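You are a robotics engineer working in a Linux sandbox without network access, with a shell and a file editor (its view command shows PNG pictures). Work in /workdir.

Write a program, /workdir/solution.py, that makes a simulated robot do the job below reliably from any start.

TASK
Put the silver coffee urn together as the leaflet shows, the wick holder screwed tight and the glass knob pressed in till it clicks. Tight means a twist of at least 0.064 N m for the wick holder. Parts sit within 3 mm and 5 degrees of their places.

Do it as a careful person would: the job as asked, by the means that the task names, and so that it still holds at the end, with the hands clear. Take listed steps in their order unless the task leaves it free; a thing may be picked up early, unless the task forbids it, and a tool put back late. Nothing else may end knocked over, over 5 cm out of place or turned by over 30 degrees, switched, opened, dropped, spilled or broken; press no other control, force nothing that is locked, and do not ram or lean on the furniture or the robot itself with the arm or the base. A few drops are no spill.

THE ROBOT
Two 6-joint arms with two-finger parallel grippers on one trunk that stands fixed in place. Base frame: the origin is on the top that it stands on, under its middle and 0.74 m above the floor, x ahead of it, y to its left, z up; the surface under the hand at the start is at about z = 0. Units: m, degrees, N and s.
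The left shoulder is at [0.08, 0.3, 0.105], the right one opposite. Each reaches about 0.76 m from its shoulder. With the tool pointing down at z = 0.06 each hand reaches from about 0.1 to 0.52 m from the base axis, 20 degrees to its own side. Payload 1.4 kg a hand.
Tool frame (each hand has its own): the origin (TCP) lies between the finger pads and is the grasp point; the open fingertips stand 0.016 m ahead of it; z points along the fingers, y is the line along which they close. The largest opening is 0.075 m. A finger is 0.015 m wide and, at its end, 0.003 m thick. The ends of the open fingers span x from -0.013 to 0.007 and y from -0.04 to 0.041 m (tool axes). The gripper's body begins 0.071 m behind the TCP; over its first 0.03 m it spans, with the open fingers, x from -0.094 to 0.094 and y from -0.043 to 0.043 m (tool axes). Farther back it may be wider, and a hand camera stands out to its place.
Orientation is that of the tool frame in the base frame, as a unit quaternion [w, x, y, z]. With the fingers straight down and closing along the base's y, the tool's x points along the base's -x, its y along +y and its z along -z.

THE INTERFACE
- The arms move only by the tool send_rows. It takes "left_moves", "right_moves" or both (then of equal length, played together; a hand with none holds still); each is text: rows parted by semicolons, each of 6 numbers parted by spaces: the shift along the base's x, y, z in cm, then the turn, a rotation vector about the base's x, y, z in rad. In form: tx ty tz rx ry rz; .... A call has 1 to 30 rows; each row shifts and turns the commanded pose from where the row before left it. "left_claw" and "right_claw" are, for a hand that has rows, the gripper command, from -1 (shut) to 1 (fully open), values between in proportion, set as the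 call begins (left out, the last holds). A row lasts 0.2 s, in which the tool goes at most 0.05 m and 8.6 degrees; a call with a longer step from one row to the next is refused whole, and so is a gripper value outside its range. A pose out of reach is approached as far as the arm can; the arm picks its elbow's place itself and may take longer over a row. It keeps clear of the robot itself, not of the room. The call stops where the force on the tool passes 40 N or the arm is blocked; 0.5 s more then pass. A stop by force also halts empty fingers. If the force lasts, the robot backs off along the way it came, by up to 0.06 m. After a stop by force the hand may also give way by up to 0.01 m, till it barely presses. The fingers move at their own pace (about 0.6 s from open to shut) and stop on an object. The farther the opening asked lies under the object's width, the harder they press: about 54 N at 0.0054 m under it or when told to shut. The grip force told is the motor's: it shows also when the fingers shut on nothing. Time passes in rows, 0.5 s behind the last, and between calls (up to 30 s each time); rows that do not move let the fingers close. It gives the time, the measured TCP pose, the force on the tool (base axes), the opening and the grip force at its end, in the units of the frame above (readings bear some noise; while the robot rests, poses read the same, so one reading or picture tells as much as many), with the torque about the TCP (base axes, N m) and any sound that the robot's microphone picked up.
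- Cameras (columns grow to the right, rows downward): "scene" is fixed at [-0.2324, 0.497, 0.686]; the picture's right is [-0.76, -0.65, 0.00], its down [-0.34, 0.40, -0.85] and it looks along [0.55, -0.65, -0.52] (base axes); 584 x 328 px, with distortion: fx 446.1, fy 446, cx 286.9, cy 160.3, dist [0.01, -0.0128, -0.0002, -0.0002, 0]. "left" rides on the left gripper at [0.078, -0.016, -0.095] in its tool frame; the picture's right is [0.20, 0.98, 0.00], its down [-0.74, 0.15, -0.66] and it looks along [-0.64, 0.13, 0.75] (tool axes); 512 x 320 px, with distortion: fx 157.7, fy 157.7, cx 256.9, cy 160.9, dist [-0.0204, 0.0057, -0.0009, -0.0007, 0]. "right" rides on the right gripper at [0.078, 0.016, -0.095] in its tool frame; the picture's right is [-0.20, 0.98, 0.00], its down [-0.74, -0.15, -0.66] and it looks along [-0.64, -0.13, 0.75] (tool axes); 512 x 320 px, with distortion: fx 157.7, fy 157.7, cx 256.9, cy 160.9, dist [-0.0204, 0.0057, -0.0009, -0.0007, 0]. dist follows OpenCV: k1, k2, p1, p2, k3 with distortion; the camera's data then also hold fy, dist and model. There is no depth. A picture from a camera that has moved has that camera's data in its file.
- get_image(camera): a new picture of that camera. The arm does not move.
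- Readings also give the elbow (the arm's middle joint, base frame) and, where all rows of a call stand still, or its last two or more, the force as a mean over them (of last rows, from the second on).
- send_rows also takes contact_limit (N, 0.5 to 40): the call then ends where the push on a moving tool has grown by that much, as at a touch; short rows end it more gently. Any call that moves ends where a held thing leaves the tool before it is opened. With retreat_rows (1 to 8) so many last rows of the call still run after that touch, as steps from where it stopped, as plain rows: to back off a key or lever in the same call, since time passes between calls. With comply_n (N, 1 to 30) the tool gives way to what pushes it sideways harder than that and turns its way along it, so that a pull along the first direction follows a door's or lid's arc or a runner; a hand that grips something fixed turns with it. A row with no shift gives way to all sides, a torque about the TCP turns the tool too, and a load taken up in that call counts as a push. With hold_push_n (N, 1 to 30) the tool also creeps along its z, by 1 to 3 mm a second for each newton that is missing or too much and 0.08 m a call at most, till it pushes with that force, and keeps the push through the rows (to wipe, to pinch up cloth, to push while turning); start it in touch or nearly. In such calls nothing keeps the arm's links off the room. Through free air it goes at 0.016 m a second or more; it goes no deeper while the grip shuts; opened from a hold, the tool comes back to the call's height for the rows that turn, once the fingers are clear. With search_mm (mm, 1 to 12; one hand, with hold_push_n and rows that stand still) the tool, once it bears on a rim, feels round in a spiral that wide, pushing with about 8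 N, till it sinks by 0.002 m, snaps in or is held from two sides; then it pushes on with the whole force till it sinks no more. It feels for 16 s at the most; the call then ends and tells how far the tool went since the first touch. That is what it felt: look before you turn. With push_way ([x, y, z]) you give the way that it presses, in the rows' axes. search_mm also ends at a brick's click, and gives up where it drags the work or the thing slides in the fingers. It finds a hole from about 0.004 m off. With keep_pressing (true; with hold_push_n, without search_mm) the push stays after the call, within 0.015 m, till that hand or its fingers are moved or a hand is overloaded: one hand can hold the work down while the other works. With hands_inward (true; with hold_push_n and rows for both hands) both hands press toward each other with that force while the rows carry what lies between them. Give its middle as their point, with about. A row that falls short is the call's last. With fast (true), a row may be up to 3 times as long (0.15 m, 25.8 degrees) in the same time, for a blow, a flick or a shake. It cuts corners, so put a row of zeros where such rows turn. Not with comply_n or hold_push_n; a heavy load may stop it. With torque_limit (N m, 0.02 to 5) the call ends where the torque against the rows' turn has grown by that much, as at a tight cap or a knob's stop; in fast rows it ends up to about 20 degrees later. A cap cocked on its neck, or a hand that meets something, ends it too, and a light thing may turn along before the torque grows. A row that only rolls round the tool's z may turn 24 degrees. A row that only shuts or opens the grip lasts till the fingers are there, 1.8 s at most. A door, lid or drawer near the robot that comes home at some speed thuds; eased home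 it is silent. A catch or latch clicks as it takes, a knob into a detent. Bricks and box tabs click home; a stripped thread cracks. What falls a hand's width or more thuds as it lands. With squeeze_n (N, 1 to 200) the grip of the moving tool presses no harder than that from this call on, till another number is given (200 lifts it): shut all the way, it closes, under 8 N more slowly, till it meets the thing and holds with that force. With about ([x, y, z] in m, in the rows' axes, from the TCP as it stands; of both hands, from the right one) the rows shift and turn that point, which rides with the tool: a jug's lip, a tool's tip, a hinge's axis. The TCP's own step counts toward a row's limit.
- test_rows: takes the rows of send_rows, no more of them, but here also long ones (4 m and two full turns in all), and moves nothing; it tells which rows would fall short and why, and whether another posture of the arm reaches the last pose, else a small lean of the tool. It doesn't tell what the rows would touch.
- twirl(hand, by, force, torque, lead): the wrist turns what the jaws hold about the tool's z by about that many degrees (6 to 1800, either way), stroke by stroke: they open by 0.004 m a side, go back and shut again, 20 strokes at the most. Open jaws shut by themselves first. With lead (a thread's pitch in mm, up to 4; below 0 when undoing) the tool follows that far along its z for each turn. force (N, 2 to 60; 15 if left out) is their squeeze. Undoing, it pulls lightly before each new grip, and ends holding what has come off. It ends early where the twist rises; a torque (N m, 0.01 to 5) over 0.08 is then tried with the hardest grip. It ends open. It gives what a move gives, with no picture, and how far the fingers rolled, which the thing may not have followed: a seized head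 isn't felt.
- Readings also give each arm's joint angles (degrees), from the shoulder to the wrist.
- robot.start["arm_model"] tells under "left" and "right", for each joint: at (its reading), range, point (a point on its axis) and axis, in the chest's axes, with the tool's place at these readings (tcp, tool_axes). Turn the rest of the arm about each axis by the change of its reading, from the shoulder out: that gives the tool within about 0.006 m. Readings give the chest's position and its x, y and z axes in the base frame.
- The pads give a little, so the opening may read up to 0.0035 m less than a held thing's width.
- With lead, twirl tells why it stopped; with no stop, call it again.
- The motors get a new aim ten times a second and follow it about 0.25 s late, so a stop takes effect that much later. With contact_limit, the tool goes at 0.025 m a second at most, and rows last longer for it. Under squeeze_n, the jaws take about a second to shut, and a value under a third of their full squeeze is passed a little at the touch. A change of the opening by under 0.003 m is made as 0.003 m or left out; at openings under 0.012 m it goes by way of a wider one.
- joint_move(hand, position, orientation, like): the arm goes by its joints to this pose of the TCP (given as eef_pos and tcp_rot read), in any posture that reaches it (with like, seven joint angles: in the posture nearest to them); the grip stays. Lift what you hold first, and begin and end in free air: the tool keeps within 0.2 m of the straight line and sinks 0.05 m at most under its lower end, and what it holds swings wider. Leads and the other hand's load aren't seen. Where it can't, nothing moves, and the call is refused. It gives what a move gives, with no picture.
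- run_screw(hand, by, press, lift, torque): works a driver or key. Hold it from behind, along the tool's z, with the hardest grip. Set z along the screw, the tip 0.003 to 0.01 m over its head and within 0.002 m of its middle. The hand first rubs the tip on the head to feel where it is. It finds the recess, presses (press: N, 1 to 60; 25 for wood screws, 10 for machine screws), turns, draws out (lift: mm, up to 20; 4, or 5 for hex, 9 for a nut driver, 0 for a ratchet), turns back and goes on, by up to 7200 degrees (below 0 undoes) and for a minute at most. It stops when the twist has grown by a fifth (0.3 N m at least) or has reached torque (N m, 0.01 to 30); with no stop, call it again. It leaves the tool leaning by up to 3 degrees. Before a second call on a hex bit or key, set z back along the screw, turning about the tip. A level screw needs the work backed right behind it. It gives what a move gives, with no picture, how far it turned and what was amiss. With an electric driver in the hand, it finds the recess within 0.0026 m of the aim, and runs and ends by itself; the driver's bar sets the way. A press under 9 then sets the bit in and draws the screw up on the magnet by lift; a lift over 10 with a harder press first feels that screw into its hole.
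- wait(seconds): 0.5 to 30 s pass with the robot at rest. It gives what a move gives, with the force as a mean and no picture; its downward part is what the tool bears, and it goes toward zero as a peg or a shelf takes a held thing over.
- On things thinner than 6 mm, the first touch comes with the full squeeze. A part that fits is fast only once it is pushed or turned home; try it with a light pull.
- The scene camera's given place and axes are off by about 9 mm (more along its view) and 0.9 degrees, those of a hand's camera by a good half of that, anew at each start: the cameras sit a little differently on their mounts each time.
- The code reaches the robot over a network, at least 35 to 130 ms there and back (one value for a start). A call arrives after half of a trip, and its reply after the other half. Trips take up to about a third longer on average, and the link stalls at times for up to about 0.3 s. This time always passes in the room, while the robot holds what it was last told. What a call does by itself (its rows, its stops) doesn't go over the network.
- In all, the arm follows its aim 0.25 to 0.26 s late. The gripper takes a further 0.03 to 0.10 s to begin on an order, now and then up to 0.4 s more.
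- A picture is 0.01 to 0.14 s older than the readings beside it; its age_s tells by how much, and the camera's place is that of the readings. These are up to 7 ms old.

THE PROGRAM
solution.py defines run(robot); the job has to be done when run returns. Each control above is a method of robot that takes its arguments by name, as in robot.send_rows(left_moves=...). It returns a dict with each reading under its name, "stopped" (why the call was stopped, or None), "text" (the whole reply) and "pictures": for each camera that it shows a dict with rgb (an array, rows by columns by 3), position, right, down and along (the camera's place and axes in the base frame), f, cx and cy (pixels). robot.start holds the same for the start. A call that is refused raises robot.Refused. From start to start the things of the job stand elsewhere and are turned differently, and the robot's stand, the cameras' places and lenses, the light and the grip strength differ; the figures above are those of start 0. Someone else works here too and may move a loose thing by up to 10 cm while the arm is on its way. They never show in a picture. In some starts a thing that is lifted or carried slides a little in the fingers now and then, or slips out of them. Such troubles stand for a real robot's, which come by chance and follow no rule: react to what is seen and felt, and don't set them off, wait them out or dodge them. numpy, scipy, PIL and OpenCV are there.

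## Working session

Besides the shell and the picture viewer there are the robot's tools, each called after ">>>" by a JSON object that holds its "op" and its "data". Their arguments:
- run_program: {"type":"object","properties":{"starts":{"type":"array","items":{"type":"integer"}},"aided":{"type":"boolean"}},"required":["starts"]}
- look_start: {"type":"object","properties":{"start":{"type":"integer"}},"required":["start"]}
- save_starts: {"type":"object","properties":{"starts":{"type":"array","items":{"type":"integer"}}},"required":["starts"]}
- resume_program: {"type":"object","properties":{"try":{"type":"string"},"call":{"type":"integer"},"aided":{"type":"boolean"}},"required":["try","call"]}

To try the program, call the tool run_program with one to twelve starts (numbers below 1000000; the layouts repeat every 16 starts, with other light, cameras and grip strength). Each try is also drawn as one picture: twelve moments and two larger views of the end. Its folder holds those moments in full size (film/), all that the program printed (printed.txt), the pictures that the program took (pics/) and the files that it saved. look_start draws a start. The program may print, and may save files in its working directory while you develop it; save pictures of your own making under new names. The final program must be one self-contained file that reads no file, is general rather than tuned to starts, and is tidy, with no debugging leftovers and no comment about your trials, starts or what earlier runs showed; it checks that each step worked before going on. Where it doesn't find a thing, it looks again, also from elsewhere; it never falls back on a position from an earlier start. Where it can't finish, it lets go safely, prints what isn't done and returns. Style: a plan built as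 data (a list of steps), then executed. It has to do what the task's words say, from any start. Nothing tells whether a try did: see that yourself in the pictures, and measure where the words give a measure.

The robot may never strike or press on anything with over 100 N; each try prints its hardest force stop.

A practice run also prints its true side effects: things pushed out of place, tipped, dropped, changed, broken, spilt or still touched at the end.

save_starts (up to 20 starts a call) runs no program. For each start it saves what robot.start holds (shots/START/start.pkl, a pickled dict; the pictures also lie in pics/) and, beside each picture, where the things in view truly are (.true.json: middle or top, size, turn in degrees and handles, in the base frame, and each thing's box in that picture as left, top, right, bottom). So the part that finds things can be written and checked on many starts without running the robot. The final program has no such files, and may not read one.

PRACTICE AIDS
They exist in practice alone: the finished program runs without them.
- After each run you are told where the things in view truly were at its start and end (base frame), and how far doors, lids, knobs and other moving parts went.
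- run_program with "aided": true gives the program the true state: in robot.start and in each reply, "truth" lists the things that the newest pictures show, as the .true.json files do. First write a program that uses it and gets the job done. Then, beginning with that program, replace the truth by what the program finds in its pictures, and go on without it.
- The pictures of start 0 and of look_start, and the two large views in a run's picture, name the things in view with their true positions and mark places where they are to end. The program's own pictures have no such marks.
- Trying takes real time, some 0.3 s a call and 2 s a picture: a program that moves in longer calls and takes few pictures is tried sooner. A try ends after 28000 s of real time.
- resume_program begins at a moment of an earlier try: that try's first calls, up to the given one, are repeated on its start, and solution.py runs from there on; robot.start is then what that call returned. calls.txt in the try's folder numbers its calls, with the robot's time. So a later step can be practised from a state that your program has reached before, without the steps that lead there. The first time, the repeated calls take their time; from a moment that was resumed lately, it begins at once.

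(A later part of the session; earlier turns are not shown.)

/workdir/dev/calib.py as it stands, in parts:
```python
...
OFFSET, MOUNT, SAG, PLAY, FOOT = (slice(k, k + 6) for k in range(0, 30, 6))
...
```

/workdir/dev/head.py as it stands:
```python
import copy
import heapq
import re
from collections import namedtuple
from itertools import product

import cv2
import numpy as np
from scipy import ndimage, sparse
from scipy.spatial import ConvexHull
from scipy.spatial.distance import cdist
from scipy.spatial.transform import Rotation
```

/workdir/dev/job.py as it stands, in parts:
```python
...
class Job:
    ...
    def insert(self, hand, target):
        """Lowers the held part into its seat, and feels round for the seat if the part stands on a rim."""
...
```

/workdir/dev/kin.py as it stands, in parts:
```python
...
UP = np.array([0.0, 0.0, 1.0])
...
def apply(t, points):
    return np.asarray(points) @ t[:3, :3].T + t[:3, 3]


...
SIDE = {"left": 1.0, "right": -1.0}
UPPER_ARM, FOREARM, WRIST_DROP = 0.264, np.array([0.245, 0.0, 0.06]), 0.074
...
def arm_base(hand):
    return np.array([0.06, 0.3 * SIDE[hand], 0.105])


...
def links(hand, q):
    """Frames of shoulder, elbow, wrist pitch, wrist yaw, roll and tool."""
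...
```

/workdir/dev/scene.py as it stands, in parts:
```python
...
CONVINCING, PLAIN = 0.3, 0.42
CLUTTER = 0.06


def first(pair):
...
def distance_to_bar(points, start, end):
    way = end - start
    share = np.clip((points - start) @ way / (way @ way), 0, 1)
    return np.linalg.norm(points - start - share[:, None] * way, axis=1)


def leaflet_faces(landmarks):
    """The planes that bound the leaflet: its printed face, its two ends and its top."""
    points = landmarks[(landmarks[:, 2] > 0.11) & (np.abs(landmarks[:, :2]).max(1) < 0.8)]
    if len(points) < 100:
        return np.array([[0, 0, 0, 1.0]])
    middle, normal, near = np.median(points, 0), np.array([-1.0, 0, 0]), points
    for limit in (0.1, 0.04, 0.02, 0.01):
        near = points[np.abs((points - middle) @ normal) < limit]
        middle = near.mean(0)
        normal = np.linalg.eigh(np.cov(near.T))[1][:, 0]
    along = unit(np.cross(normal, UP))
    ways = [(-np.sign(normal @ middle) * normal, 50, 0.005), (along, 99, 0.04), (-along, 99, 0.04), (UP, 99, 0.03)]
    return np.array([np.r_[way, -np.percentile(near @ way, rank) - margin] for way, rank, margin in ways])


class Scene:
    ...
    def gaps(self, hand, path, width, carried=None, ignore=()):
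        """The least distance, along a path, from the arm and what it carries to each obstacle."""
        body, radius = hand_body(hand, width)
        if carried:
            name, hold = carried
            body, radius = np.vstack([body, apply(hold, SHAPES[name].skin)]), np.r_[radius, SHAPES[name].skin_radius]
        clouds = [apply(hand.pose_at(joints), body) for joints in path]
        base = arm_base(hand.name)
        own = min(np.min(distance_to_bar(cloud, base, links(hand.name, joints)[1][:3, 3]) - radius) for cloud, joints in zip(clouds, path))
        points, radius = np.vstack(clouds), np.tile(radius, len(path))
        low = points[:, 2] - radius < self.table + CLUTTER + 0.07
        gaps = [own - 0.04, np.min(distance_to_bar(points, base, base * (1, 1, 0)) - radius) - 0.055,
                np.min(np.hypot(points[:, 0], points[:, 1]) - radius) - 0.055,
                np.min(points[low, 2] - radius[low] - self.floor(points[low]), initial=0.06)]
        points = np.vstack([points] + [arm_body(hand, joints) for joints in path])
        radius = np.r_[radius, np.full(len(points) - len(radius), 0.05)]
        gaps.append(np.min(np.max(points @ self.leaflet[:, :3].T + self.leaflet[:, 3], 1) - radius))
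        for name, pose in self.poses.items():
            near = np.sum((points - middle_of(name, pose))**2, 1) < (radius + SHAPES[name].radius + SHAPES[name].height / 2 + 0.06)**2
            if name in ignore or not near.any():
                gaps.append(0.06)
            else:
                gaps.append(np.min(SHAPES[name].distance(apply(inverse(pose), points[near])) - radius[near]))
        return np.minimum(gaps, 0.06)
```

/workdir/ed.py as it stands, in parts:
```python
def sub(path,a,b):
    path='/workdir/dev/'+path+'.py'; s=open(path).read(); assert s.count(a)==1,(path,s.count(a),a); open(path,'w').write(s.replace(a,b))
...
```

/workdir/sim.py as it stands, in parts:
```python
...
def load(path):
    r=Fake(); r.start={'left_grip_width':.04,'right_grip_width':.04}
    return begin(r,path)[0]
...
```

```bash
cd /workdir/dev && cat harness.py x1.py x7.py x8.py; cat ../sim.py; cat ../lg.sh ../lf.py
```

```text
from job import *  #DEV
import pickle, os, sys, time, traceback
np.set_printoptions(precision=1, suppress=True, linewidth=200, legacy='1.25')
LOG = open('log.txt', 'w'); os.makedirs('ov', exist_ok=True)
TRUE = {'plinth':'urn plinth','burner':'spirit burner','wick holder':'wick holder','stand':'urn stand','pot':'urn pot','stem':'pump stem','basket':'coffee basket','spreader':'spreader plate','lid':'urn lid','knob':'glass knob'}
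class Spy:
    def __init__(s, robot, calls=0):
        s.robot, s.start, s.Refused, s.calls = robot, robot.start, robot.Refused, calls; s.truth = {}; s.time = 0; s.see(robot.start)
    def see(s, r):
        s.time = r.get('time_s', s.time)
        for t in r.get('truth', None) or []: s.truth[t['name']] = dict(t, call=s.calls)
        return r
    def __getattr__(s, k):
        f = getattr(s.robot, k)
        def call(**kw):
            r = f(**kw); s.calls += 1; return s.see(r)
        return call
SPY = None; FITS = []
def note(*a): print(f'[{SPY.calls} {SPY.time:.0f}s]', ' '.join(' '.join(map(str, a)).split(' ')).replace('   ', ' ').replace('  ', ' '), file=LOG, flush=True)
USUAL = {'stopped','text','time_s','pictures','truth','chest position','chest axes'}
def note_call(hand, options):
    r = hand.link.reading; n = hand.name
    extra = {k: v for k, v in r.items() if k not in USUAL and not k.startswith(('left_', 'right_')) and 'allow a turn' not in k}
    extra = {k: v for k, v in extra.items() if not k.startswith(('stopped in', 'stops so far'))}
    if extra or r['stopped'] or 'leant' in r['text']: note('  !!', r['stopped'], extra, 'LEANT' * ('leant' in r['text']))
    print(SPY.calls, n, 'rows', options[n + '_moves'].count(';') + 1, {k: v for k, v in options.items() if 'moves' not in k}, 'tcp', hand.tool[:3, 3] * 1000, 'lag', hand.lag[:3] * 1000, 'F', r[n + '_force'], 'T', r[n + '_ft_torque'], 'w', r[n + '_grip_width'], r[n + '_grasp_force'], file=CALLS, flush=True)
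    with open('calls.pkl', 'ab') as f: pickle.dump(dict(call=SPY.calls, hand=n, aim=hand.aim, motors=hand.motors, wrench=np.r_[r[n + '_force'], r[n + '_ft_torque']], stopped=r['stopped'], held=hand.held), f)
CALLS = open('moves.txt', 'w')
def note_gap(hand, goal):
    r = hand.link.reading; n = hand.name
    note('   gap', pose_gap(hand.tool, goal)[:3] * 1000, 'lag', hand.lag[:3] * 1000, 'F', r[n + '_force'], 'T', r[n + '_ft_torque'], 'w', r[n + '_grip_width'])
def peek(*names):
    if SPY.truth: SPY.get_image(camera='scene'); note('      ', *[truth_of(n) for n in names])
def weigh(hand):
    hand.glide(hand.tool); q = hand.joints
    unit_ = (gravity_torques(hand.name, q, (1, hand.load[1])) - gravity_torques(hand.name, q, NO_LOAD)) / STIFFNESS
    lag = hand.motors - hand.aim
    return round(float(unit_ @ lag / (unit_ @ unit_)), 3), np.round(lag, 2).tolist(), np.round(unit_, 1).tolist()
def truth_of(name):
    t = SPY.truth.get(TRUE[name])
    return '' if not t else f"true@{t['call']} {np.array(t['centre']) * 1000} yaw {t['yaw']} tilt {t['tilt']}"
def overlay(v, shape, pose, eye, text, size=256):
    c = apply(inverse(eye) @ pose, shape.middle); p = v.pixels(c); h = max(30, 1.3 * np.hypot(shape.radius, shape.height / 2) * v.focal[0] / max(c[2], .03)); s = size / (2 * h)
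    A = np.array([[-s, 0, size / 2 + s * p[0]], [0, -s, size / 2 + s * p[1]]])
    im = cv2.warpAffine((255 * (v.rgb / 255.)**.8).astype(np.uint8), A, (size, size), flags=cv2.INTER_CUBIC)
    P, T, w = outline(shape, pose, v, eye)
    if len(P):
        m = match_edges(v, inverse(eye) @ pose, P, T, 0.8)[2]
        for q, mm in zip(v.pixels(apply(inverse(eye) @ pose, P)) @ A[:, :2].T + A[:, 2], m): cv2.circle(im, tuple(np.int32(q * 8)), 6, (int(255 * (1 - mm)), int(255 * min(1, mm * 1.5)), 0), -1, cv2.LINE_AA, 3)
    cv2.putText(im, text, (3, 12), 0, 0.42, (255, 255, 0), 1, cv2.LINE_AA)
    return im
def slim(v): return {k: x for k, x in vars(v).items() if k not in ('tensor', 'clues', 'usable', 'hidden', 'arm')} | dict(hand=v.arm.name)
def note_fit(job, tag, name, fit, views, before):
    held = tag == 'held'; g = pose_gap(fit.pose, before)
    note(tag, name, 'score %.2f' % fit.score, (fit.merits / (fit.sizes + 10) * 100).round(), 'at', fit.pose[:3, 3] * 1000, 'tilt %.1f' % slant(fit.pose), 'moved', g[:3] * 1000, np.degrees(g[3:]), '' if held else truth_of(name))
    k = len(FITS); FITS.append(k)
    for i, v in enumerate(views):
        cv2.imwrite(f'ov/{SPY.calls:04d}_{k:03d}_{i}.jpg', overlay(v, SHAPES[name], fit.pose, v.arm.mount if held else v.pose, f'{SPY.calls} {tag} {name} {fit.score:.2f}')[..., ::-1])
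    with open('fits.pkl', 'ab') as f: pickle.dump(dict(call=SPY.calls, tag=tag, name=name, pose=fit.pose, before=before, views=[slim(v) for v in views], poses=dict(job.scene.poses), truth=dict(SPY.truth), table=job.scene.table,
        held={h.name: (h.held, h.hold) for h in job.hands}), f)
def note_knob(job, views, pose, score, lead):
    if SPY.truth: SPY.get_image(camera='scene')
    note('KNOB tilt %.0f bearing %.0f score %.3f lead %.3f' % (slant(pose), np.degrees(np.arctan2(pose[1, 2], pose[0, 2])), score, lead), middle_of('knob', pose) * 1000, 'dist', np.array([np.linalg.norm(v.pose[:3, 3] - middle_of('knob', pose)) for v in views]) * 1000, truth_of('knob'))
    with open('fits.pkl', 'ab') as f: pickle.dump(dict(call=SPY.calls, tag='study', name='knob', pose=pose, before=job.scene.poses['knob'], views=[slim(v) for v in views], poses=dict(job.scene.poses), truth=dict(SPY.truth), table=job.scene.table), f)
def note_survey(job, views):
    for n, p in job.scene.poses.items(): note(' ', n, middle_of(n, p) * 1000, 'tilt %.1f' % slant(p), truth_of(n))
    pickle.dump(dict(views=[slim(v) for v in views], arms={h.name: vars(h.model) for h in job.hands}, poses=job.scene.poses, table=job.scene.table, truth=dict(SPY.truth)), open('survey.pkl', 'wb'))
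def note_seat(job, name, base, gap, tilt):
    if np.linalg.norm(gap) < 0.03: note('SEAT', name, gap * 1000, 'tilt %.1f' % tilt, truth_of(name), '|', truth_of(base))
def checkpoint(job, tag, **extra):
    state = dict(calls=SPY.calls, extra=extra, scene=vars(job.scene), job={k: v for k, v in vars(job).items() if k not in ('link', 'scene', 'hands', 'busy')}, busy=job.busy.name, sounds=job.link.sounds,
                 hands={h.name: ({k: v for k, v in vars(h).items() if k not in ('link', 'model', 'grip')}, vars(h.model), h.grip and tuple(h.grip)) for h in job.hands}, truth=SPY.truth)
    try: pickle.dump(state, open(f'ck_{SPY.calls}.pkl', 'wb')); note('CHECKPOINT', tag)
    except Exception as e: note('no checkpoint', e)
def begin(robot, path=None):
    global SPY
    SPY = Spy(robot)
    if not path: return Job(SPY), {}
    state = pickle.load(open(path, 'rb')); SPY.calls = state['calls']; SPY.truth = state['truth']
    job = Job.__new__(Job); job.link = Link.__new__(Link); job.link.robot, job.link.reading = SPY, robot.start; job.link.hands = {}; job.link.sounds = ''
    job.scene = Scene(); vars(job.scene).update(state['scene']); vars(job).update(state['job'])
    for n, (h, m, g) in state['hands'].items():
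        hand = job.link.hands[n] = Hand.__new__(Hand); vars(hand).update(h); hand.grip = g and Grip(*g); hand.link = job.link; hand.model = ArmModel.__new__(ArmModel); vars(hand.model).update(m)
    job.hands = list(job.link.hands.values()); job.busy = job.link.hands[state['busy']]; job.link.sounds = state['sounds']
    return job, state['extra']
def do_steps(job, steps):
    for step in steps:
        if not job.perform(*step): note('FAILED', *step); return False
        checkpoint(job, ' '.join(step))
    return True
def run(robot):
    job, _ = begin(robot)
    try: note('DONE' if do_steps(job, PLAN) else job.give_up([]))
    except Exception: note(traceback.format_exc()[-1200:])
def knob_trials(job, count):
    scene = job.scene; name = 'knob'; rng = np.random.default_rng(int(abs(scene.poses['plinth'][0, 3]) * 1e6))
    for k in range(count):
        try:
            hand = job.locate(name); job.study(hand, name); pose = scene.poses[name]
            if slant(pose) > 25 and rng.random() < 0.6:
                hand, grasp, _ = job.choose(name, False); job.take(hand, name, grasp); job.set_aside(hand); note('TRIAL stood up'); continue
            opts = [(rng.random(), g) for _, g in grasps(name, pose, False) if abs(180 - slant(approach(pose, g, 0))) > 25]
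            grasp = cheapest(opts, lambda g: 0 if strain(scene, hand, approach(pose, g, HOVER), approach(pose, g, 0), 0.041) < 5 else np.inf, lambda g: veto(hand, approach(pose, g, HOVER), approach(pose, g, 0)))[1]
            job.take(hand, name, grasp); wish = rng.choice([50, 60, 90, 125, 170])
            targets = [(abs(slant(t) - wish) / 5 + rng.uniform(0, 3), t) for _, t in spot_targets(hand, name, hand.hold, [s for s in job.spots_for(hand, name) if s[0] < 2], 181)]
            goal = job.carry(hand, targets, SET_DOWN) @ inverse(hand.hold); hand.settle(lifted(goal, 0.012), 0.001, 3); job.descend(hand, goal, 0.012); job.let_go(hand); note('TRIAL tumbled')
        except Trouble as t:
            note('TROUBLE trial', t)
            try: job.free_hands(); job.doubt = False
            except Trouble: pass
def run(robot):
    job, _ = begin(robot)
    try:
        if do_steps(job, PLAN[:-3]): knob_trials(job, 4); checkpoint(job, 'trials'); note('DONE' if do_steps(job, PLAN[-3:]) else '')
    except Exception: note(traceback.format_exc()[-1200:])
def run(robot):
    job, _ = begin(robot); rng = np.random.default_rng(int(robot.start['left_eef_pos'][0] * 1e5) + int(robot.start['pictures']['left']['f'] * 1000)); out = []
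    for hand in job.hands:
        hand.follow(hand.arc(hand.joints, hand.solve(hand.polar(-20, 0.25, 0.17, 0, 5), -5)))
    while len(out) < 1100:
        hand = job.hands[len(out) % 2]
        tool = hand.polar(rng.uniform(-30, 100), rng.uniform(0.06, 0.36), rng.uniform(0.02, 0.26), rng.uniform(-100, 100), rng.uniform(-35, 58))
        q = hand.solve(tool, 3)
        if q is None: continue
        wrist = links(hand.name, q)[3][:3, 3]
        if np.linalg.norm((wrist - arm_base(hand.name))[:2]) > 0.2 and np.hypot(*wrist[:2]) > 0.2 and np.hypot(*tool[:2, 3]) > 0.16 and rng.random() < 0.9: continue
        aims = np.linspace(hand.aim, q, 8)[1:]
        try: text = robot.test_rows(**hand.rows(aims)[0])['text']
        except Exception as e: text = 'refused ' + str(e)
        out.append((hand.name, q, text))
    pickle.dump(out, open('probe.pkl', 'wb'))
"""offline stand-in: a Job from a survey or checkpoint with an oracle that allows all"""
import sys,pickle,os,time; os.makedirs('/tmp/simcwd',exist_ok=True); sys.path.insert(0,'/workdir/dev'); here=os.getcwd(); os.chdir('/tmp/simcwd')
import harness; from harness import *
import scene as _sc, job as _jb, hand as _hd, plan as _pl
os.chdir(here)
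QUIET=[False]
def _note(*a):
    if not QUIET[0]: print('   ',*a)
for m in (_sc,_jb,_hd,_pl):
    m.note=_note
    for k in ('note_fit','note_seat','note_gap','note_knob'): setattr(m,k,lambda *a:None)
class Fake:
    Refused=RuntimeError; start={}; tests=0
    def test_rows(s,**k): Fake.tests+=1; return {'text':'every row is in reach'}
def load(path):
    r=Fake(); r.start={'left_grip_width':.04,'right_grip_width':.04}
    return begin(r,path)[0]
def mkview(d,A):
    v=View.__new__(View); vars(v).update(d); v.arm=A[d['hand']]; return prepare(v)
def bare(arms):
    job=Job.__new__(Job); job.link=Link.__new__(Link); job.link.robot=Fake(); job.link.reading={'left_grip_width':.04,'right_grip_width':.04}; job.link.sounds=''; job.link.hands={}
    for n,m in arms.items():
        h=job.link.hands[n]=Hand.__new__(Hand); h.link,h.name=job.link,n; h.model=ArmModel.__new__(ArmModel); vars(h.model).update(m)
        h.flank,h.trim,h.held,h.hold,h.grip=np.zeros(6),np.zeros(6),None,None,None
        teleport(h,h.solve(h.polar(*PARKING[0])))
    job.hands=list(job.link.hands.values()); job.built=['plinth']; job.busy,job.attempt,job.doubt,job.turned=job.hands[0],0,False,0
    return job
def teleport(h,q,width=None):
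    h.motors=q-h.model.bend(gravity_torques(h.name,q,h.load),0); h.aim=h.motors.copy(); h.command=forward(h.name,h.motors)
    if width is not None: h.link.reading[h.name+'_grip_width']=width
def surveyed(run,fresh=False):
    S=pickle.load(open(run+'/survey.pkl','rb')); job=bare(S['arms']); cache='/tmp/stock_'+os.path.basename(run)+'.pkl'
    if fresh or not os.path.exists(cache):
        views=[mkview(d,{h.name:h.model for h in job.hands}) for d in S['views']]
        job.take_stock(views,calibrate([h.model for h in job.hands],views))
        pickle.dump((job.scene,job.places),open(cache,'wb'))
    job.scene,job.places=pickle.load(open(cache,'rb'))
    return job,S
#!/bin/bash
# lg.sh RUN lo hi [width]: log lines with call numbers in range, without gap lines
awk -v lo=$2 -v hi=$3 '{c=substr($1,2)+0} c>=lo && c<=hi' runs/$1/log.txt | grep -v -e '^\[[0-9]* [0-9]*s\]  *gap' -e CHECKPOINT | cut -c1-${4:-200}
"""load fits.pkl / survey.pkl as Views"""
import sys,pickle,glob; sys.path.insert(0,'dev')
import scene as _s, builtins
from plan import *
import scene, scan, fit as fitm
scene.note=lambda *a:None
np.set_printoptions(precision=1,suppress=True,linewidth=200,legacy='1.25')
def arms(run):
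    S=pickle.load(open(run+'/survey.pkl','rb')); A={}
    for n,m in S['arms'].items():
        a=ArmModel.__new__(ArmModel); vars(a).update(m); A[n]=a
    return A,S
def mk(d,A):
    v=View.__new__(View); vars(v).update(d); v.arm=A[d['hand']]; return prepare(v)
def fits(run,name=None,tag=None,cal=None):
    A,_=arms(cal or run); out=[]
    with open(run+'/fits.pkl','rb') as f:
        while True:
            try: r=pickle.load(f)
            except EOFError: break
            if (name is None or r['name']==name) and (tag is None or r['tag'] in tag):
                r['views']=[mk(d,A) for d in r['views']]; r['run']=run; out.append(r)
    return out
def crop(v,img,c,h,size=192,interp=cv2.INTER_CUBIC):
    p=v.pixels(c); s=size/(2*h)
    A=np.array([[-s,0,size/2+s*p[0]],[0,-s,size/2+s*p[1]]])
    return cv2.warpAffine(img,A,(size,size),flags=interp),A
```

```bash
cd /workdir && cat > p1.py <<'EOF'
import pickle,re,sys,collections; sys.path.insert(0,'dev')
from kin import *
D=pickle.load(open('runs/024_start67/probe.pkl','rb'))
c=collections.Counter(re.sub(r'[\d.]+','#',t)[:170] for _,_,t in D)
for k,v in c.most_common(14): print(v,k)
print([t for _,_,t in D if 'body' in t][:3])
EOF
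python3 p1.py
```

```text
759 every row is in reach
71 left hand would fall short: row # (row #: the arm would meet the robot's body; short by # m and # degrees; no clear posture reaches the last pose from here; it does with 
59 right hand would fall short: row # (row #: the arm would meet the robot's body; short by # m and # degrees; no clear posture reaches the last pose from here; it does with
40 right hand would fall short: row # (row #: the arm would meet the robot's body; short by # m and # degrees; no clear posture reaches the last pose from here)
34 left hand would fall short: row # (row #: the arm would meet the robot's body; short by # m and # degrees; no clear posture reaches the last pose from here)
30 right hand would fall short: row #, # (row #: the arm would meet the robot's body; short by # m and # degrees; no clear posture reaches the last pose from here)
27 left hand would fall short: row #, # (row #: the arm would meet the robot's body; short by # m and # degrees; no clear posture reaches the last pose from here)
25 left hand would fall short: row #, # (row #: the arm would meet the robot's body; short by # m and # degrees; no clear posture reaches the last pose from here; it does wi
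23 right hand would fall short: row #, # (row #: the arm would meet the robot's body; short by # m and # degrees; no clear posture reaches the last pose from here; it does w
8 right hand would fall short: row #, #, # (row #: the arm would meet the robot's body; short by # m and # degrees; no clear posture reaches the last pose from here)
7 left hand would fall short: row #, #, # (row #: the arm would meet the robot's body; short by # m and # degrees; no clear posture reaches the last pose from here)
6 right hand would fall short: row #, #, # (row #: the arm would meet the robot's body; short by # m and # degrees; no clear posture reaches the last pose from here; it doe
3 left hand would fall short: row #, #, # (row #: the arm would meet the robot's body; short by # m and # degrees; no clear posture reaches the last pose from here; it does
2 right hand would fall short: row #, #, # (row #: the arm would meet the robot's body; short by # m and # degrees; another posture of the arm reaches the last pose)
["right hand would fall short: row 7 (row 7: the arm would meet the robot's body; short by 0.022 m and 3.0 degrees; no clear posture reaches the last pose from here; it does with the tool turned by [-4.0, 14.0, -5.0] degrees about the base axes)", "right hand would fall short: row 5, 6, 7 (row 5: the arm would meet the robot's body; short by 0.009 m and 3.0 degrees; no clear posture reaches the last pose from here; it does with the tool turned by [11.0, 22.0, 17.0] degrees about the base axes)", "right hand would fall short: row 6, 7 (row 6: the arm would meet the robot's body; short by 0.01 m and 4.0 degrees; no clear posture reaches the last pose from here; it does with the tool turned by [-15.0, -3.0, 0.0] degrees about the base axes)"]
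```

```bash
cd /workdir && cat > p2.py <<'EOF'
import pickle,re,sys,collections; sys.path.insert(0,'dev')
from scene import *
np.set_printoptions(precision=3,suppress=True,linewidth=200)
D=pickle.load(open('runs/024_start67/probe.pkl','rb'))
bad=np.array(['7' in re.findall(r'\d+',t.split('(')[0]) for _,_,t in D]); print(bad.sum(), sum('every' not in t for _,_,t in D))
L=[links(h,q) for h,q,_ in D]; S=np.array([SIDE[h] for h,_,_ in D]); Q=np.array([q for _,q,_ in D])
# candidate points
cand={}
for x in (-0.09,-0.044,0,0.04,0.08):
  for y in (-0.04,0,0.04):
    for z in (0.01,-0.05,-0.08,-0.11,-0.14,-0.17): cand['tool',x,y,z]=np.array([apply(l[5],(x,y,z)) for l in L])
for x in (-0.04,0,0.05,0.09):
  for z in (0,-0.04,-0.08): cand['pitch',x,z]=np.array([apply(l[2],(x,0,z)) for l in L])
for s in (0.5,0.75,1): cand['fore',s]=np.array([apply(l[1],(FOREARM[0]*s,0,.06)) for l in L])
cand['elbow']=np.array([l[1][:3,3] for l in L])
def bar(P,A,B):
    w=B-A; s=np.clip(np.sum((P-A)*w,-1)/np.sum(w*w,-1),0,1); return np.linalg.norm(P-A-s[:,None]*w,axis=1)
base=np.array([arm_base(h) for h,_,_ in D]); o=np.zeros((len(D),3))
bars={'upper':(np.array([l[0][:3,3] for l in L]),np.array([l[1][:3,3] for l in L]))}
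for top in (0.03,0.06,0.105,0.15,0.3,0.6):
    bars['trunk',top]=(o,o+top*UP)
    if top<.2: bars['base',top]=(base*(1,1,0),base*(1,1,0)+top*UP)
for x in (0,0.03,0.06):
  for z in (0.02,0.06,0.105): bars['cross',x,z]=(o+(x,-.3,z),o+(x,.3,z))
F={(c,b):bar(P,*AB) for c,P in cand.items() for b,AB in bars.items()}
left=bad.copy()
for it in range(8):
    best=max(F,key=lambda k:np.sum(left&(F[k]<np.sort(F[k][~bad])[1])))
    thr=np.sort(F[best][~bad])[1]; n=np.sum(left&(F[best]<thr)); left&=~(F[best]<thr); print(best,round(thr,4),n,left.sum())
print(Q[left][:20].round())
EOF
python3 p2.py
```

```text
341 341
(('tool', -0.044, 0, -0.08), ('base', 0.06)) 0.1518 123 218
(('tool', -0.044, 0, -0.05), ('trunk', 0.3)) 0.0596 46 172
(('tool', 0.08, 0, -0.11), 'upper') 0.0449 38 134
(('tool', -0.044, 0, -0.08), ('cross', 0, 0.02)) 0.1028 19 115
(('tool', 0.08, 0, -0.11), ('base', 0.06)) 0.0885 15 100
(('tool', -0.09, 0, -0.08), 'upper') 0.1466 12 88
(('tool', -0.044, -0.04, -0.05), ('trunk', 0.15)) 0.0575 10 78
(('tool', 0, 0.04, 0.01), ('trunk', 0.06)) 0.0661 8 70
[[ 56. -45. 151.  47.  27.  41.]
 [-15. -23. 142.  57.  -1. -18.]
 [ 80. -29. 141.  69.  -1.  34.]
 [-83. -39. 155.  27. -29. -33.]
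 [-86.   3.  97.  81.  11.  91.]
 [ 60. -34. 138.  58.   1.   2.]
 [ 29. -45. 134.  62.   8.  13.]
 [ 54. -28. 141.  66.  -2. -56.]
 [ 34. -20. 140.  57.   2.  27.]
 [-45. -52. 138.  57. -23. -28.]
 [-49. -31. 142.  70. -35. -93.]
 [-70. -42. 147.  45. -27. -38.]
 [-82.  12. 103.  57.  11.  53.]
 [-70.  10. 110.  76. -28.  58.]
 [ 77.   4. 124.  46. -16. -68.]
 [ 14. -50. 142.  46. -19. -20.]
 [-37. -34. 134.  80.  -0. -43.]
 [-33. -43. 142.  55. -15. -28.]
 [ -9. -44. 144.  56.  14.  29.]
 [  8. -11. 139.  72.   5. -15.]]
```

```bash
cd /workdir && cat >> p2.py <<'EOF'
T=np.array([l[5][:3,3] for l in L])
for i in np.flatnonzero(left)[:16]: print(D[i][0],Q[i].round(),(T[i]-base[i]*(1,1,0)).round(3),re.sub(r".*fall short: ","",D[i][2])[:100].replace("the arm would meet the robot's body",""))
import cv2
im=np.full((700,1400,3),255,np.uint8)
W=np.array([apply(l[5],(-0.044,0,-0.08)) for l in L])
for i in range(len(D)):
    col=(0,0,255) if left[i] else (0,160,255) if bad[i] else (0,150,0)
    r=np.linalg.norm((W[i]-base[i])[:2]); cv2.circle(im,(int(r*1800),int(680-W[i,2]*1800)),3,col,-1)
    cv2.circle(im,(int(900+W[i,0]*1200),int(680-W[i,1]*S[i]*1200)),3,col,-1)
cv2.imwrite('v/a.png',im)
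EOF
python3 p2.py | tail -16
```

```text
right [ 56. -45. 151.  47.  27.  41.] [0.051 0.164 0.059] row 6, 7 (row 6: ; short by 0.01 m and 4.0 degrees; no clear post
left [-15. -23. 142.  57.  -1. -18.] [ 0.136 -0.028  0.04 ] row 7 (row 7: ; short by 0.03 m and 8.0 degrees; no clear posture
right [ 80. -29. 141.  69.  -1.  34.] [0.043 0.093 0.061] row 7 (row 7: ; short by 0.025 m and 13.0 degrees; no clear postu
left [-83. -39. 155.  27. -29. -33.] [-0.033 -0.217  0.051] row 7 (row 7: ; short by 0.01 m and 3.0 degrees; no clear posture
left [-86.   3.  97.  81.  11.  91.] [ 0.006 -0.285  0.141] row 7 (row 7: ; short by 0.027 m and 1.0 degrees; no clear postur
right [ 60. -34. 138.  58.   1.   2.] [0.079 0.137 0.081] row 7 (row 7: ; short by 0.026 m and 8.0 degrees; no clear postur
right [ 29. -45. 134.  62.   8.  13.] [0.131 0.088 0.127] row 7 (row 7: ; short by 0.003 m and 1.0 degrees; no clear postur
right [ 54. -28. 141.  66.  -2. -56.] [0.048 0.118 0.055] row 7 (row 7: ; short by 0.008 m and 0.0 degrees; no clear postur
right [ 34. -20. 140.  57.   2.  27.] [0.131 0.07  0.041] row 7 (row 7: ; short by 0.004 m and 1.0 degrees; no clear postur
left [-45. -52. 138.  57. -23. -28.] [ 0.083 -0.148  0.135] row 7 (row 7: ; short by 0.011 m and 4.0 degrees; no clear postur
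left [-49. -31. 142.  70. -35. -93.] [ 0.038 -0.138  0.063] row 7 (row 7: ; short by 0.021 m and 9.0 degrees; no clear postur
left [-70. -42. 147.  45. -27. -38.] [ 0.016 -0.187  0.074] row 7 (row 7: ; short by 0.025 m and 9.0 degrees; no clear postur
left [-82.  12. 103.  57.  11.  53.] [ 0.042 -0.327  0.067] row 7 (row 7: ; short by 0.02 m and 2.0 degrees; no clear posture
left [-70.  10. 110.  76. -28.  58.] [-0.027 -0.252  0.106] row 7 (row 7: ; short by 0.01 m and 1.0 degrees; no clear posture
right [ 77.   4. 124.  46. -16. -68.] [0.07  0.268 0.02 ] row 7 (row 7: ; short by 0.015 m and 1.0 degrees; no clear postur
left [ 14. -50. 142.  46. -19. -20.] [0.195 0.01  0.12 ] row 7 (row 7: ; short by 0.006 m and 3.0 degrees; no clear postur
```

View /workdir/v/a.png

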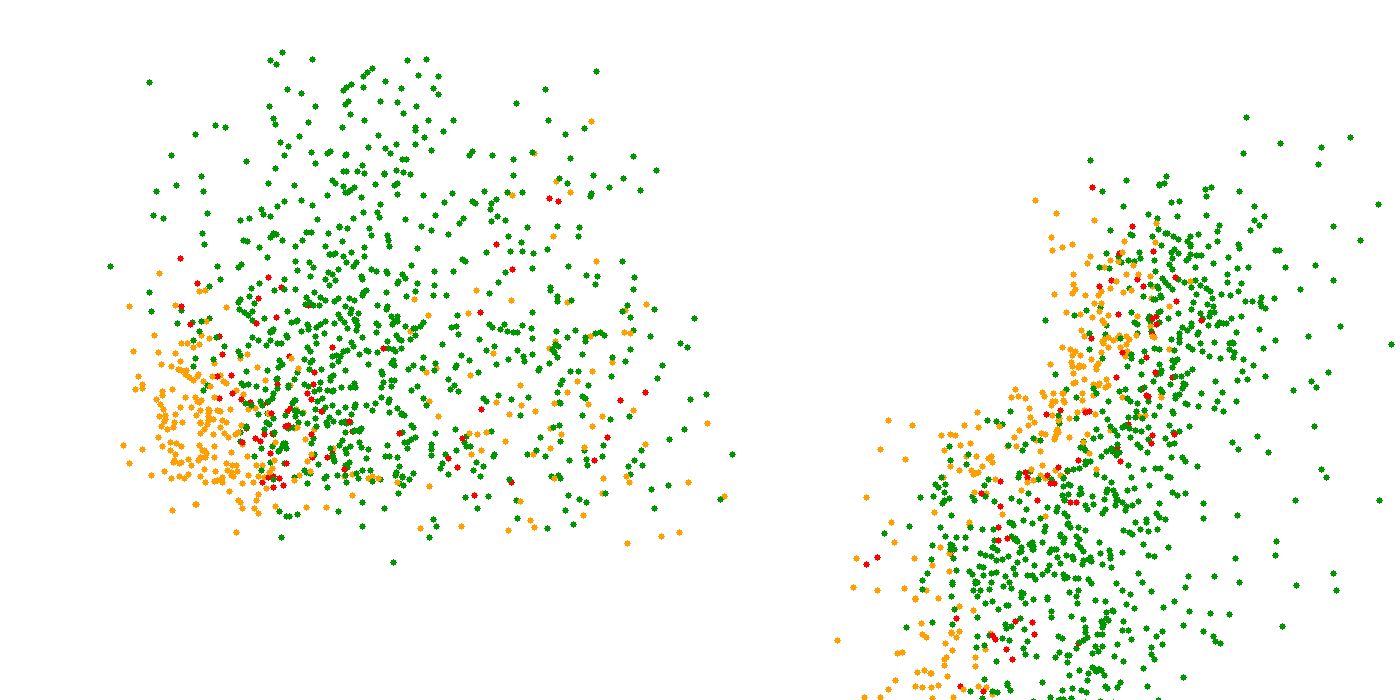

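```bash
cd /workdir && cat > p3.py <<'EOF'
import pickle,re,sys,collections; sys.path.insert(0,'dev')
from scene import *
from scipy.optimize import minimize
np.set_printoptions(precision=3,suppress=True,linewidth=200)
D=pickle.load(open('runs/024_start67/probe.pkl','rb'))
bad=np.array(['every' not in t for _,_,t in D])
L=[links(h,q) for h,q,_ in D]; S=np.array([SIDE[h] for h,_,_ in D]); Q=np.array([q for _,q,_ in D])
T=np.array([l[5] for l in L]); base=np.array([arm_base(h) for h,_,_ in D]); o=np.zeros((len(D),3))
sh=np.array([l[0][:3,3] for l in L]); el=np.array([l[1][:3,3] for l in L])
def bar(P,A,B):
    w=(B-A)[:,None]; d=P-A[:,None]; s=np.clip(np.sum(d*w,-1)/np.sum(w*w,-1),0,1); return np.linalg.norm(d-s[...,None]*w,axis=2)
def gaps(p):
    B=p[7:].reshape(-1,4); loc=np.repeat(B[None,:,:3],len(D),0); loc[...,1]*=S[:,None]
    P=np.einsum('nij,nkj->nki',T[:,:3,:3],loc)+T[:,None,:3,3]
    g=[bar(P,base*(1,1,0),base*(1,1,0)+p[0]*UP)-p[1], bar(P,sh,el)-p[2], bar(P,o,o+.6*UP)-p[3], bar(P,o+(p[4],-.3,p[5]),o+(p[4],.3,p[5]))-p[6]]
    return np.array(g)-B[:,3]
def loss(p,t):
    g=gaps(p); m=-t*np.log(np.exp(-g/t).sum((0,2)))
    return np.mean(np.logaddexp(0,np.where(bad,1,-1)*m/t))+10*np.sum((p-p0)**2)*0.2
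best=None
for seed in range(4):
    r=np.random.default_rng(seed)
    p0=np.r_[.06,.06,.035,.02,0,.02,.02, np.ravel([(-.044,0,-.08,.07),(.08,-.016,-.1,.02),(0,0,0,.03),(-.044,0,-.16,.05),(-.044,.03,-.06,.03),(-.044,-.03,-.06,.03)][:4+seed%3])]
    p=p0+r.normal(0,.005,len(p0))
    for t in (.008,.004,.002): p=minimize(loss,p,args=(t,),method='BFGS',options=dict(maxiter=60)).x
    g=gaps(p); m=g.min((0,2)); print(seed,'err',np.sum((m>0)&bad),np.sum((m<0)&~bad),'worst bad',np.sort(m[bad])[::-1][:8],'ok lost at 8mm',np.sum((m<.008)&~bad)); print(p[:7],p[7:].reshape(-1,4),sep='\n')
    print(collections.Counter(map(tuple,np.array(np.unravel_index(g.transpose(1,0,2).reshape(len(D),-1).argmin(1),(4,g.shape[2]))).T[bad].tolist())))
EOF
timeout 550 python3 p3.py
```

```text
0 err 35 32 worst bad [0.033 0.011 0.009 0.009 0.009 0.009 0.008 0.008] ok lost at 8mm 83
[0.06  0.045 0.047 0.002 0.004 0.026 0.023]
[[-0.04  -0.003 -0.068  0.071]
 [ 0.067 -0.017 -0.129  0.027]
 [ 0.002  0.026  0.042  0.021]
 [-0.052 -0.001 -0.154  0.034]]
Counter({(1, 0): 114, (1, 1): 112, (2, 0): 60, (3, 0): 23, (3, 2): 11, (2, 1): 9, (0, 2): 7, (3, 1): 3, (2, 3): 1, (0, 1): 1})
1 err 27 22 worst bad [0.027 0.013 0.009 0.008 0.007 0.007 0.006 0.006] ok lost at 8mm 79
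[0.06  0.039 0.041 0.006 0.001 0.014 0.03 ]
[[-0.035 -0.018 -0.061  0.061]
 [ 0.071 -0.019 -0.127  0.03 ]
 [ 0.011  0.034  0.02   0.021]
 [-0.048 -0.002 -0.152  0.028]
 [-0.033  0.049 -0.072  0.041]]
Counter({(1, 1): 122, (1, 0): 62, (2, 0): 55, (1, 4): 43, (3, 0): 18, (3, 2): 10, (2, 1): 10, (2, 4): 6, (1, 2): 5, (3, 1): 3, (2, 3): 3, (0, 2): 3, (0, 1): 1})
2 err 27 22 worst bad [0.027 0.013 0.009 0.008 0.007 0.007 0.006 0.006] ok lost at 8mm 79
[0.06  0.039 0.041 0.006 0.001 0.014 0.03 ]
[[-0.035 -0.018 -0.061  0.061]
 [ 0.071 -0.019 -0.127  0.03 ]
 [ 0.011  0.034  0.02   0.021]
 [-0.048 -0.002 -0.152  0.028]
 [-0.033  0.049 -0.072  0.041]
 [-0.044 -0.03  -0.06   0.03 ]]
Counter({(1, 1): 122, (1, 0): 62, (2, 0): 55, (1, 4): 43, (3, 0): 18, (3, 2): 10, (2, 1): 10, (2, 4): 6, (1, 2): 5, (3, 1): 3, (2, 3): 3, (0, 2): 3, (0, 1): 1})
3 err 35 32 worst bad [0.033 0.011 0.009 0.009 0.009 0.009 0.008 0.008] ok lost at 8mm 83
[0.06  0.045 0.047 0.002 0.004 0.026 0.023]
[[-0.04  -0.003 -0.068  0.071]
 [ 0.067 -0.017 -0.129  0.027]
 [ 0.002  0.026  0.042  0.021]
 [-0.052 -0.001 -0.154  0.034]]
Counter({(1, 0): 114, (1, 1): 112, (2, 0): 60, (3, 0): 23, (3, 2): 11, (2, 1): 9, (0, 2): 7, (3, 1): 3, (2, 3): 1, (0, 1): 1})
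```

```bash
cd /workdir && ls runs | tail -4; grep -n -e TROUBLE -e '!!' -e KNOB -e TRIAL -e placing.knob -e grasp.knob runs/023_start70/log.txt | cut -c1-260 | head -50
```

```text
022_start77
023_start70
023_start76
024_start67
180:[744 797s] KNOB tilt 90 bearing 0 score 0.807 lead 0.023 [ 437.3 -174.5 5.5] dist [164.4 135.8 101.4 98.3 85.4] true@744 [ 430. -177. 14.] yaw -91.0 tilt 90
181:[748 797s] grasp knob right 26.6 pitch 95 [ 16.9 35.6 82.6 57.3 -1.4 -16.9]
184:[761 820s] placing knob 11.67 tilt 45 [262.7 -46.2 9.9] [ 34.3 26.6 102.1 72.6 46.6 117.9]
189:[771 846s] TRIAL stood up
200:[1471 963s]  !! None {'left hand out of reach, approached as far as the arm can': "row 1 (row 1: the arm would meet the robot's body; short by 0.008 m and 5.0 degrees)"} 
201:[1471 963s] TROUBLE trial the left arm has stopped: out of reach
205:[1508 986s]  !! None {'left hand out of reach, approached as far as the arm can': "row 3 (row 3: the arm would meet the robot's body; short by 0.007 m and 4.0 degrees)"} 
206:[1508 986s] TROUBLE trial the left arm has stopped: out of reach
210:[1993 1000s] TROUBLE trial the left arm has no clear way
215:[2042 1071s]  !! None {'left hand out of reach, approached as far as the arm can': "row 3 (row 3: the arm would meet the robot's body; short by 0.008 m and 4.0 degrees)"} 
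216:[2042 1071s] TROUBLE place knob the left arm has stopped: out of reach
222:[2522 1133s]  !! None {'left hand out of reach, approached as far as the arm can': "row 7 (row 7: the arm would meet the robot's body; short by 0.003 m and 2.0 degrees)"} 
223:[2522 1133s] TROUBLE place knob the left arm has stopped: out of reach
229:[2555 1157s]  !! None {'left hand out of reach, approached as far as the arm can': "row 3 (row 3: the arm would meet the robot's body; short by 0.003 m and 4.0 degrees)"} 
230:[2555 1157s] TROUBLE place knob the left arm has stopped: out of reach
236:[3042 1171s] TROUBLE place knob the left arm has no clear way
241:[3087 1239s]  !! None {'left hand out of reach, approached as far as the arm can': "row 3 (row 3: the arm would meet the robot's body; short by 0.006 m and 3.0 degrees)"} 
242:[3087 1239s] TROUBLE place knob the left arm has stopped: out of reach
251:[3129 1266s]  !! None {'left hand out of reach, approached as far as the arm can': "row 2 (row 2: the arm would meet the robot's body; short by 0.004 m and 2.0 degrees)"} 
252:[3129 1266s] TROUBLE place knob the left arm has stopped: out of reach
```

```bash
cd /workdir && cat ed.py && python3 - <<'EOF'
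from ed import *
sub('scene','''def leaflet_faces(''','''def elbow_room(hand, joints):
    """Roughly how far the hand is from where the robot would stop it, to keep it off its upper arm, its post and its beam."""
    shoulder, elbow, *_, tool = links(hand.name, joints - hand.model.params[OFFSET])
    bars = [(shoulder[:3, 3], elbow[:3, 3], 0.041), (0 * UP, 0.6 * UP, -0.002), (np.array([0, -0.3, 0.02]), np.array([0, 0.3, 0.02]), 0.02)]
    return min(np.min(distance_to_bar(apply(tool, GUARDED[:, :3]), start, end) - GUARDED[:, 3]) - radius for start, end, radius in bars)


def leaflet_faces(''')
sub('scene','''CLUTTER = 0.06
''','''CLUTTER = 0.06
GUARDED = np.array([(-0.04, 0, -0.066, 0.07), (0.07, 0, -0.128, 0.03), (-0.05, 0, -0.153, 0.032), (0.005, 0.03, 0.02, 0.02), (0.005, -0.03, 0.02, 0.02)])
''')
sub('scene','''        gaps = [own - 0.04, np.min(''','''        gaps = [own - 0.04, min(elbow_room(hand, joints) for joints in path), np.min(''')
EOF
cat > p4.py <<'EOF'
import pickle,re,sys; sys.path.insert(0,'dev')
from scene import *
D=pickle.load(open('runs/024_start67/probe.pkl','rb'))
bad=np.array(['every' not in t for _,_,t in D])
class H:
    class model: params=np.zeros(100)
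def g(h,q): H.name=h; return elbow_room(H,q)
m=np.array([g(h,q) for h,q,_ in D])
for t in (-.005,0,.005,.01,.013,.015,.02): print(t,'bad passing',np.sum(bad&(m>t)),'ok lost',np.sum(~bad&(m<t)))
EOF
python3 p4.py; grep -n "def free_spots" -A22 dev/plan.py | head -5; cat s3.py | head -60
```

```text
def sub(path,a,b):
    path='/workdir/dev/'+path+'.py'; s=open(path).read(); assert s.count(a)==1,(path,s.count(a),a); open(path,'w').write(s.replace(a,b))
def between(path,a,b,new):
    path='/workdir/dev/'+path+'.py'; s=open(path).read(); assert s.count(a)==1,(path,s.count(a),a); i=s.index(a); j=s.index(b,i+1) if b else len(s); open(path,'w').write(s[:i]+new+s[j:])
-0.005 bad passing 98 ok lost 18
0 bad passing 64 ok lost 30
0.005 bad passing 38 ok lost 54
0.01 bad passing 21 ok lost 83
0.013 bad passing 13 ok lost 106
0.015 bad passing 7 ok lost 118
0.02 bad passing 4 ok lost 146
147:def free_spots(scene, places, name, user):
148-    """Places where parts have stood, or between them, priced by how crowded they are and how handy for a hand."""
149-    spots = [(a + b) / 2 for k, a in enumerate(places) for b in places[k:] if np.linalg.norm(a - b) < 0.19]
150-    clearances = [scene.clearance(name, frame(None, spot)) for spot in spots]
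151-    return [(((np.linalg.norm((spot - arm_base(user.name))[:2]) - HANDY) / 0.08)**2 + 2 - clearance / 0.03, spot)
"""plan the whole job offline, with teleporting arms"""
from sim import *
import glob
QUIET[0]=True
def go(job,hand,q,width=None):
    legs=route(job.scene,hand,q,max(width or 0,hand.width)); top=max([hand.pose_at(j)[2,3] for a,b in zip([hand.joints]+legs,legs) for j in hand.arc(a,b)])
    teleport(hand,q,width); job.legs.append((len(legs),top))
def steer(hand,goal): teleport(hand,hand.reach(goal))
Job.go=go; Hand.steer=steer; Hand.look=lambda h:None; Job.watch=lambda *a:None
def take(job,hand,name,grasp):
    pose=job.scene.poses[name]; job.go(hand,hand.reach(approach(pose,grasp,HOVER)),opening(grasp.grip)); teleport(hand,hand.reach(approach(pose,grasp,0)),grasp.grip.span/1000)
    hand.grip=grasp.grip; hand.held,hand.hold=name,inverse(grasp_pose(grasp)); job.scene.poses.pop(name); job.back_off(hand)
def drop(job,hand,target):
    teleport(hand,hand.reach(target@inverse(hand.hold)),opening(hand.grip,.009)); job.scene.put(hand.held,target); hand.held=None; job.back_off(hand)
def settle(name,pose):
    t=slant(pose); tilts=np.array(SHAPES[name].resting_tilts()); r=tilts[np.abs(tilts-t).argmin()]
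    if t<20: r=0
    b=np.degrees(np.arctan2(pose[1,2],pose[0,2])); ax=rot('z',b)@rot('y',r-t)@rot('z',-b)@pose[:3,:3]
    low=apply(pose,SHAPES[name].skin)[:,2].min()
    return SHAPES[name].laid(ax,np.r_[middle_of(name,pose)[:2],low])
def do(job,name,verbose=False):
    out=name[:4]; hand=None
    for k in range(6):
        looker=hand or min(job.hands_for(name),key=lambda h:h.distance(job.scene.poses[name])>SERVES); job.close_views(looker,name)
        if name=='knob':
            aims=[looker.model.mount[:3,3]+d*rot('y',-20)[:,2] for d in (.06,.07,.085,.1,.13,.16)]
            st=stations(job.scene,looker,name,LOW_LOOKS,WIDEST,np.array(aims)); out+=str([int(1000*np.linalg.norm((looker.pose_at(q)@looker.model.mount)[:3,3]-middle_of(name,job.scene.poses[name]))) for q in st])
            for q in st: job.go(looker,q,WIDEST)
        hand,grasp,direct=job.choose(name,slant(job.scene.poses[name])<UPRIGHT)
        if hand is not looker: out+=' swap'; continue
        take(job,hand,name,grasp); out+=' %s%d'%(hand.name[0],grasp.pitch)+('' if grasp.grip is GRIPS[name][0] else 's')
        if direct:
            target=job.carry(hand,job.seat_targets(name),SEATS[name].hover/1000); out+='(%d,%d)'%(job.legs[-1][0],job.legs[-1][1]*1000)
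            drop(job,hand,target); job.built.append(name); job.close_views(hand,name); return out
        target=job.carry(hand,spot_targets(hand,name,hand.hold,job.spots_for(hand,name),180),SET_DOWN); out+='>%d'%slant(target); drop(job,hand,target); job.scene.put(name,settle(name,target))
    return out+' STUCK'
if __name__=='__main__':
  runs=sorted(glob.glob('runs/019_*')+glob.glob('runs/021_*'))
  for run in runs[int(sys.argv[1])::2]:
    job,S=surveyed(run); job.legs=[]; t=time.time(); Fake.tests=0; out=[]
    for a,name in PLAN:
        try:
            if a=='place': out.append(do(job,name))
            if a=='press':
                hand=job.busy; top=apply(job.goal(name),SHAPES[name].height*UP)
                options=[((p/20)**2,frame(tool_axes(hand.bearing(top),p),top)@frame(None,-FINGERTIP)) for p in range(10,60,5)]
                out.append('press %d'%(180-slant(cheapest(options,lambda tool:strain(job.scene,hand,lifted(tool,SET_DOWN),tool,0.0,[name]))[1])))
        except Trouble as e: out.append('!!'+str(e)); break
    print(run[-2:],'%.0fs'%(time.time()-t),Fake.tests,'vias',sum(l[0]-1 for l in job.legs),' | '.join(out),flush=True)
```

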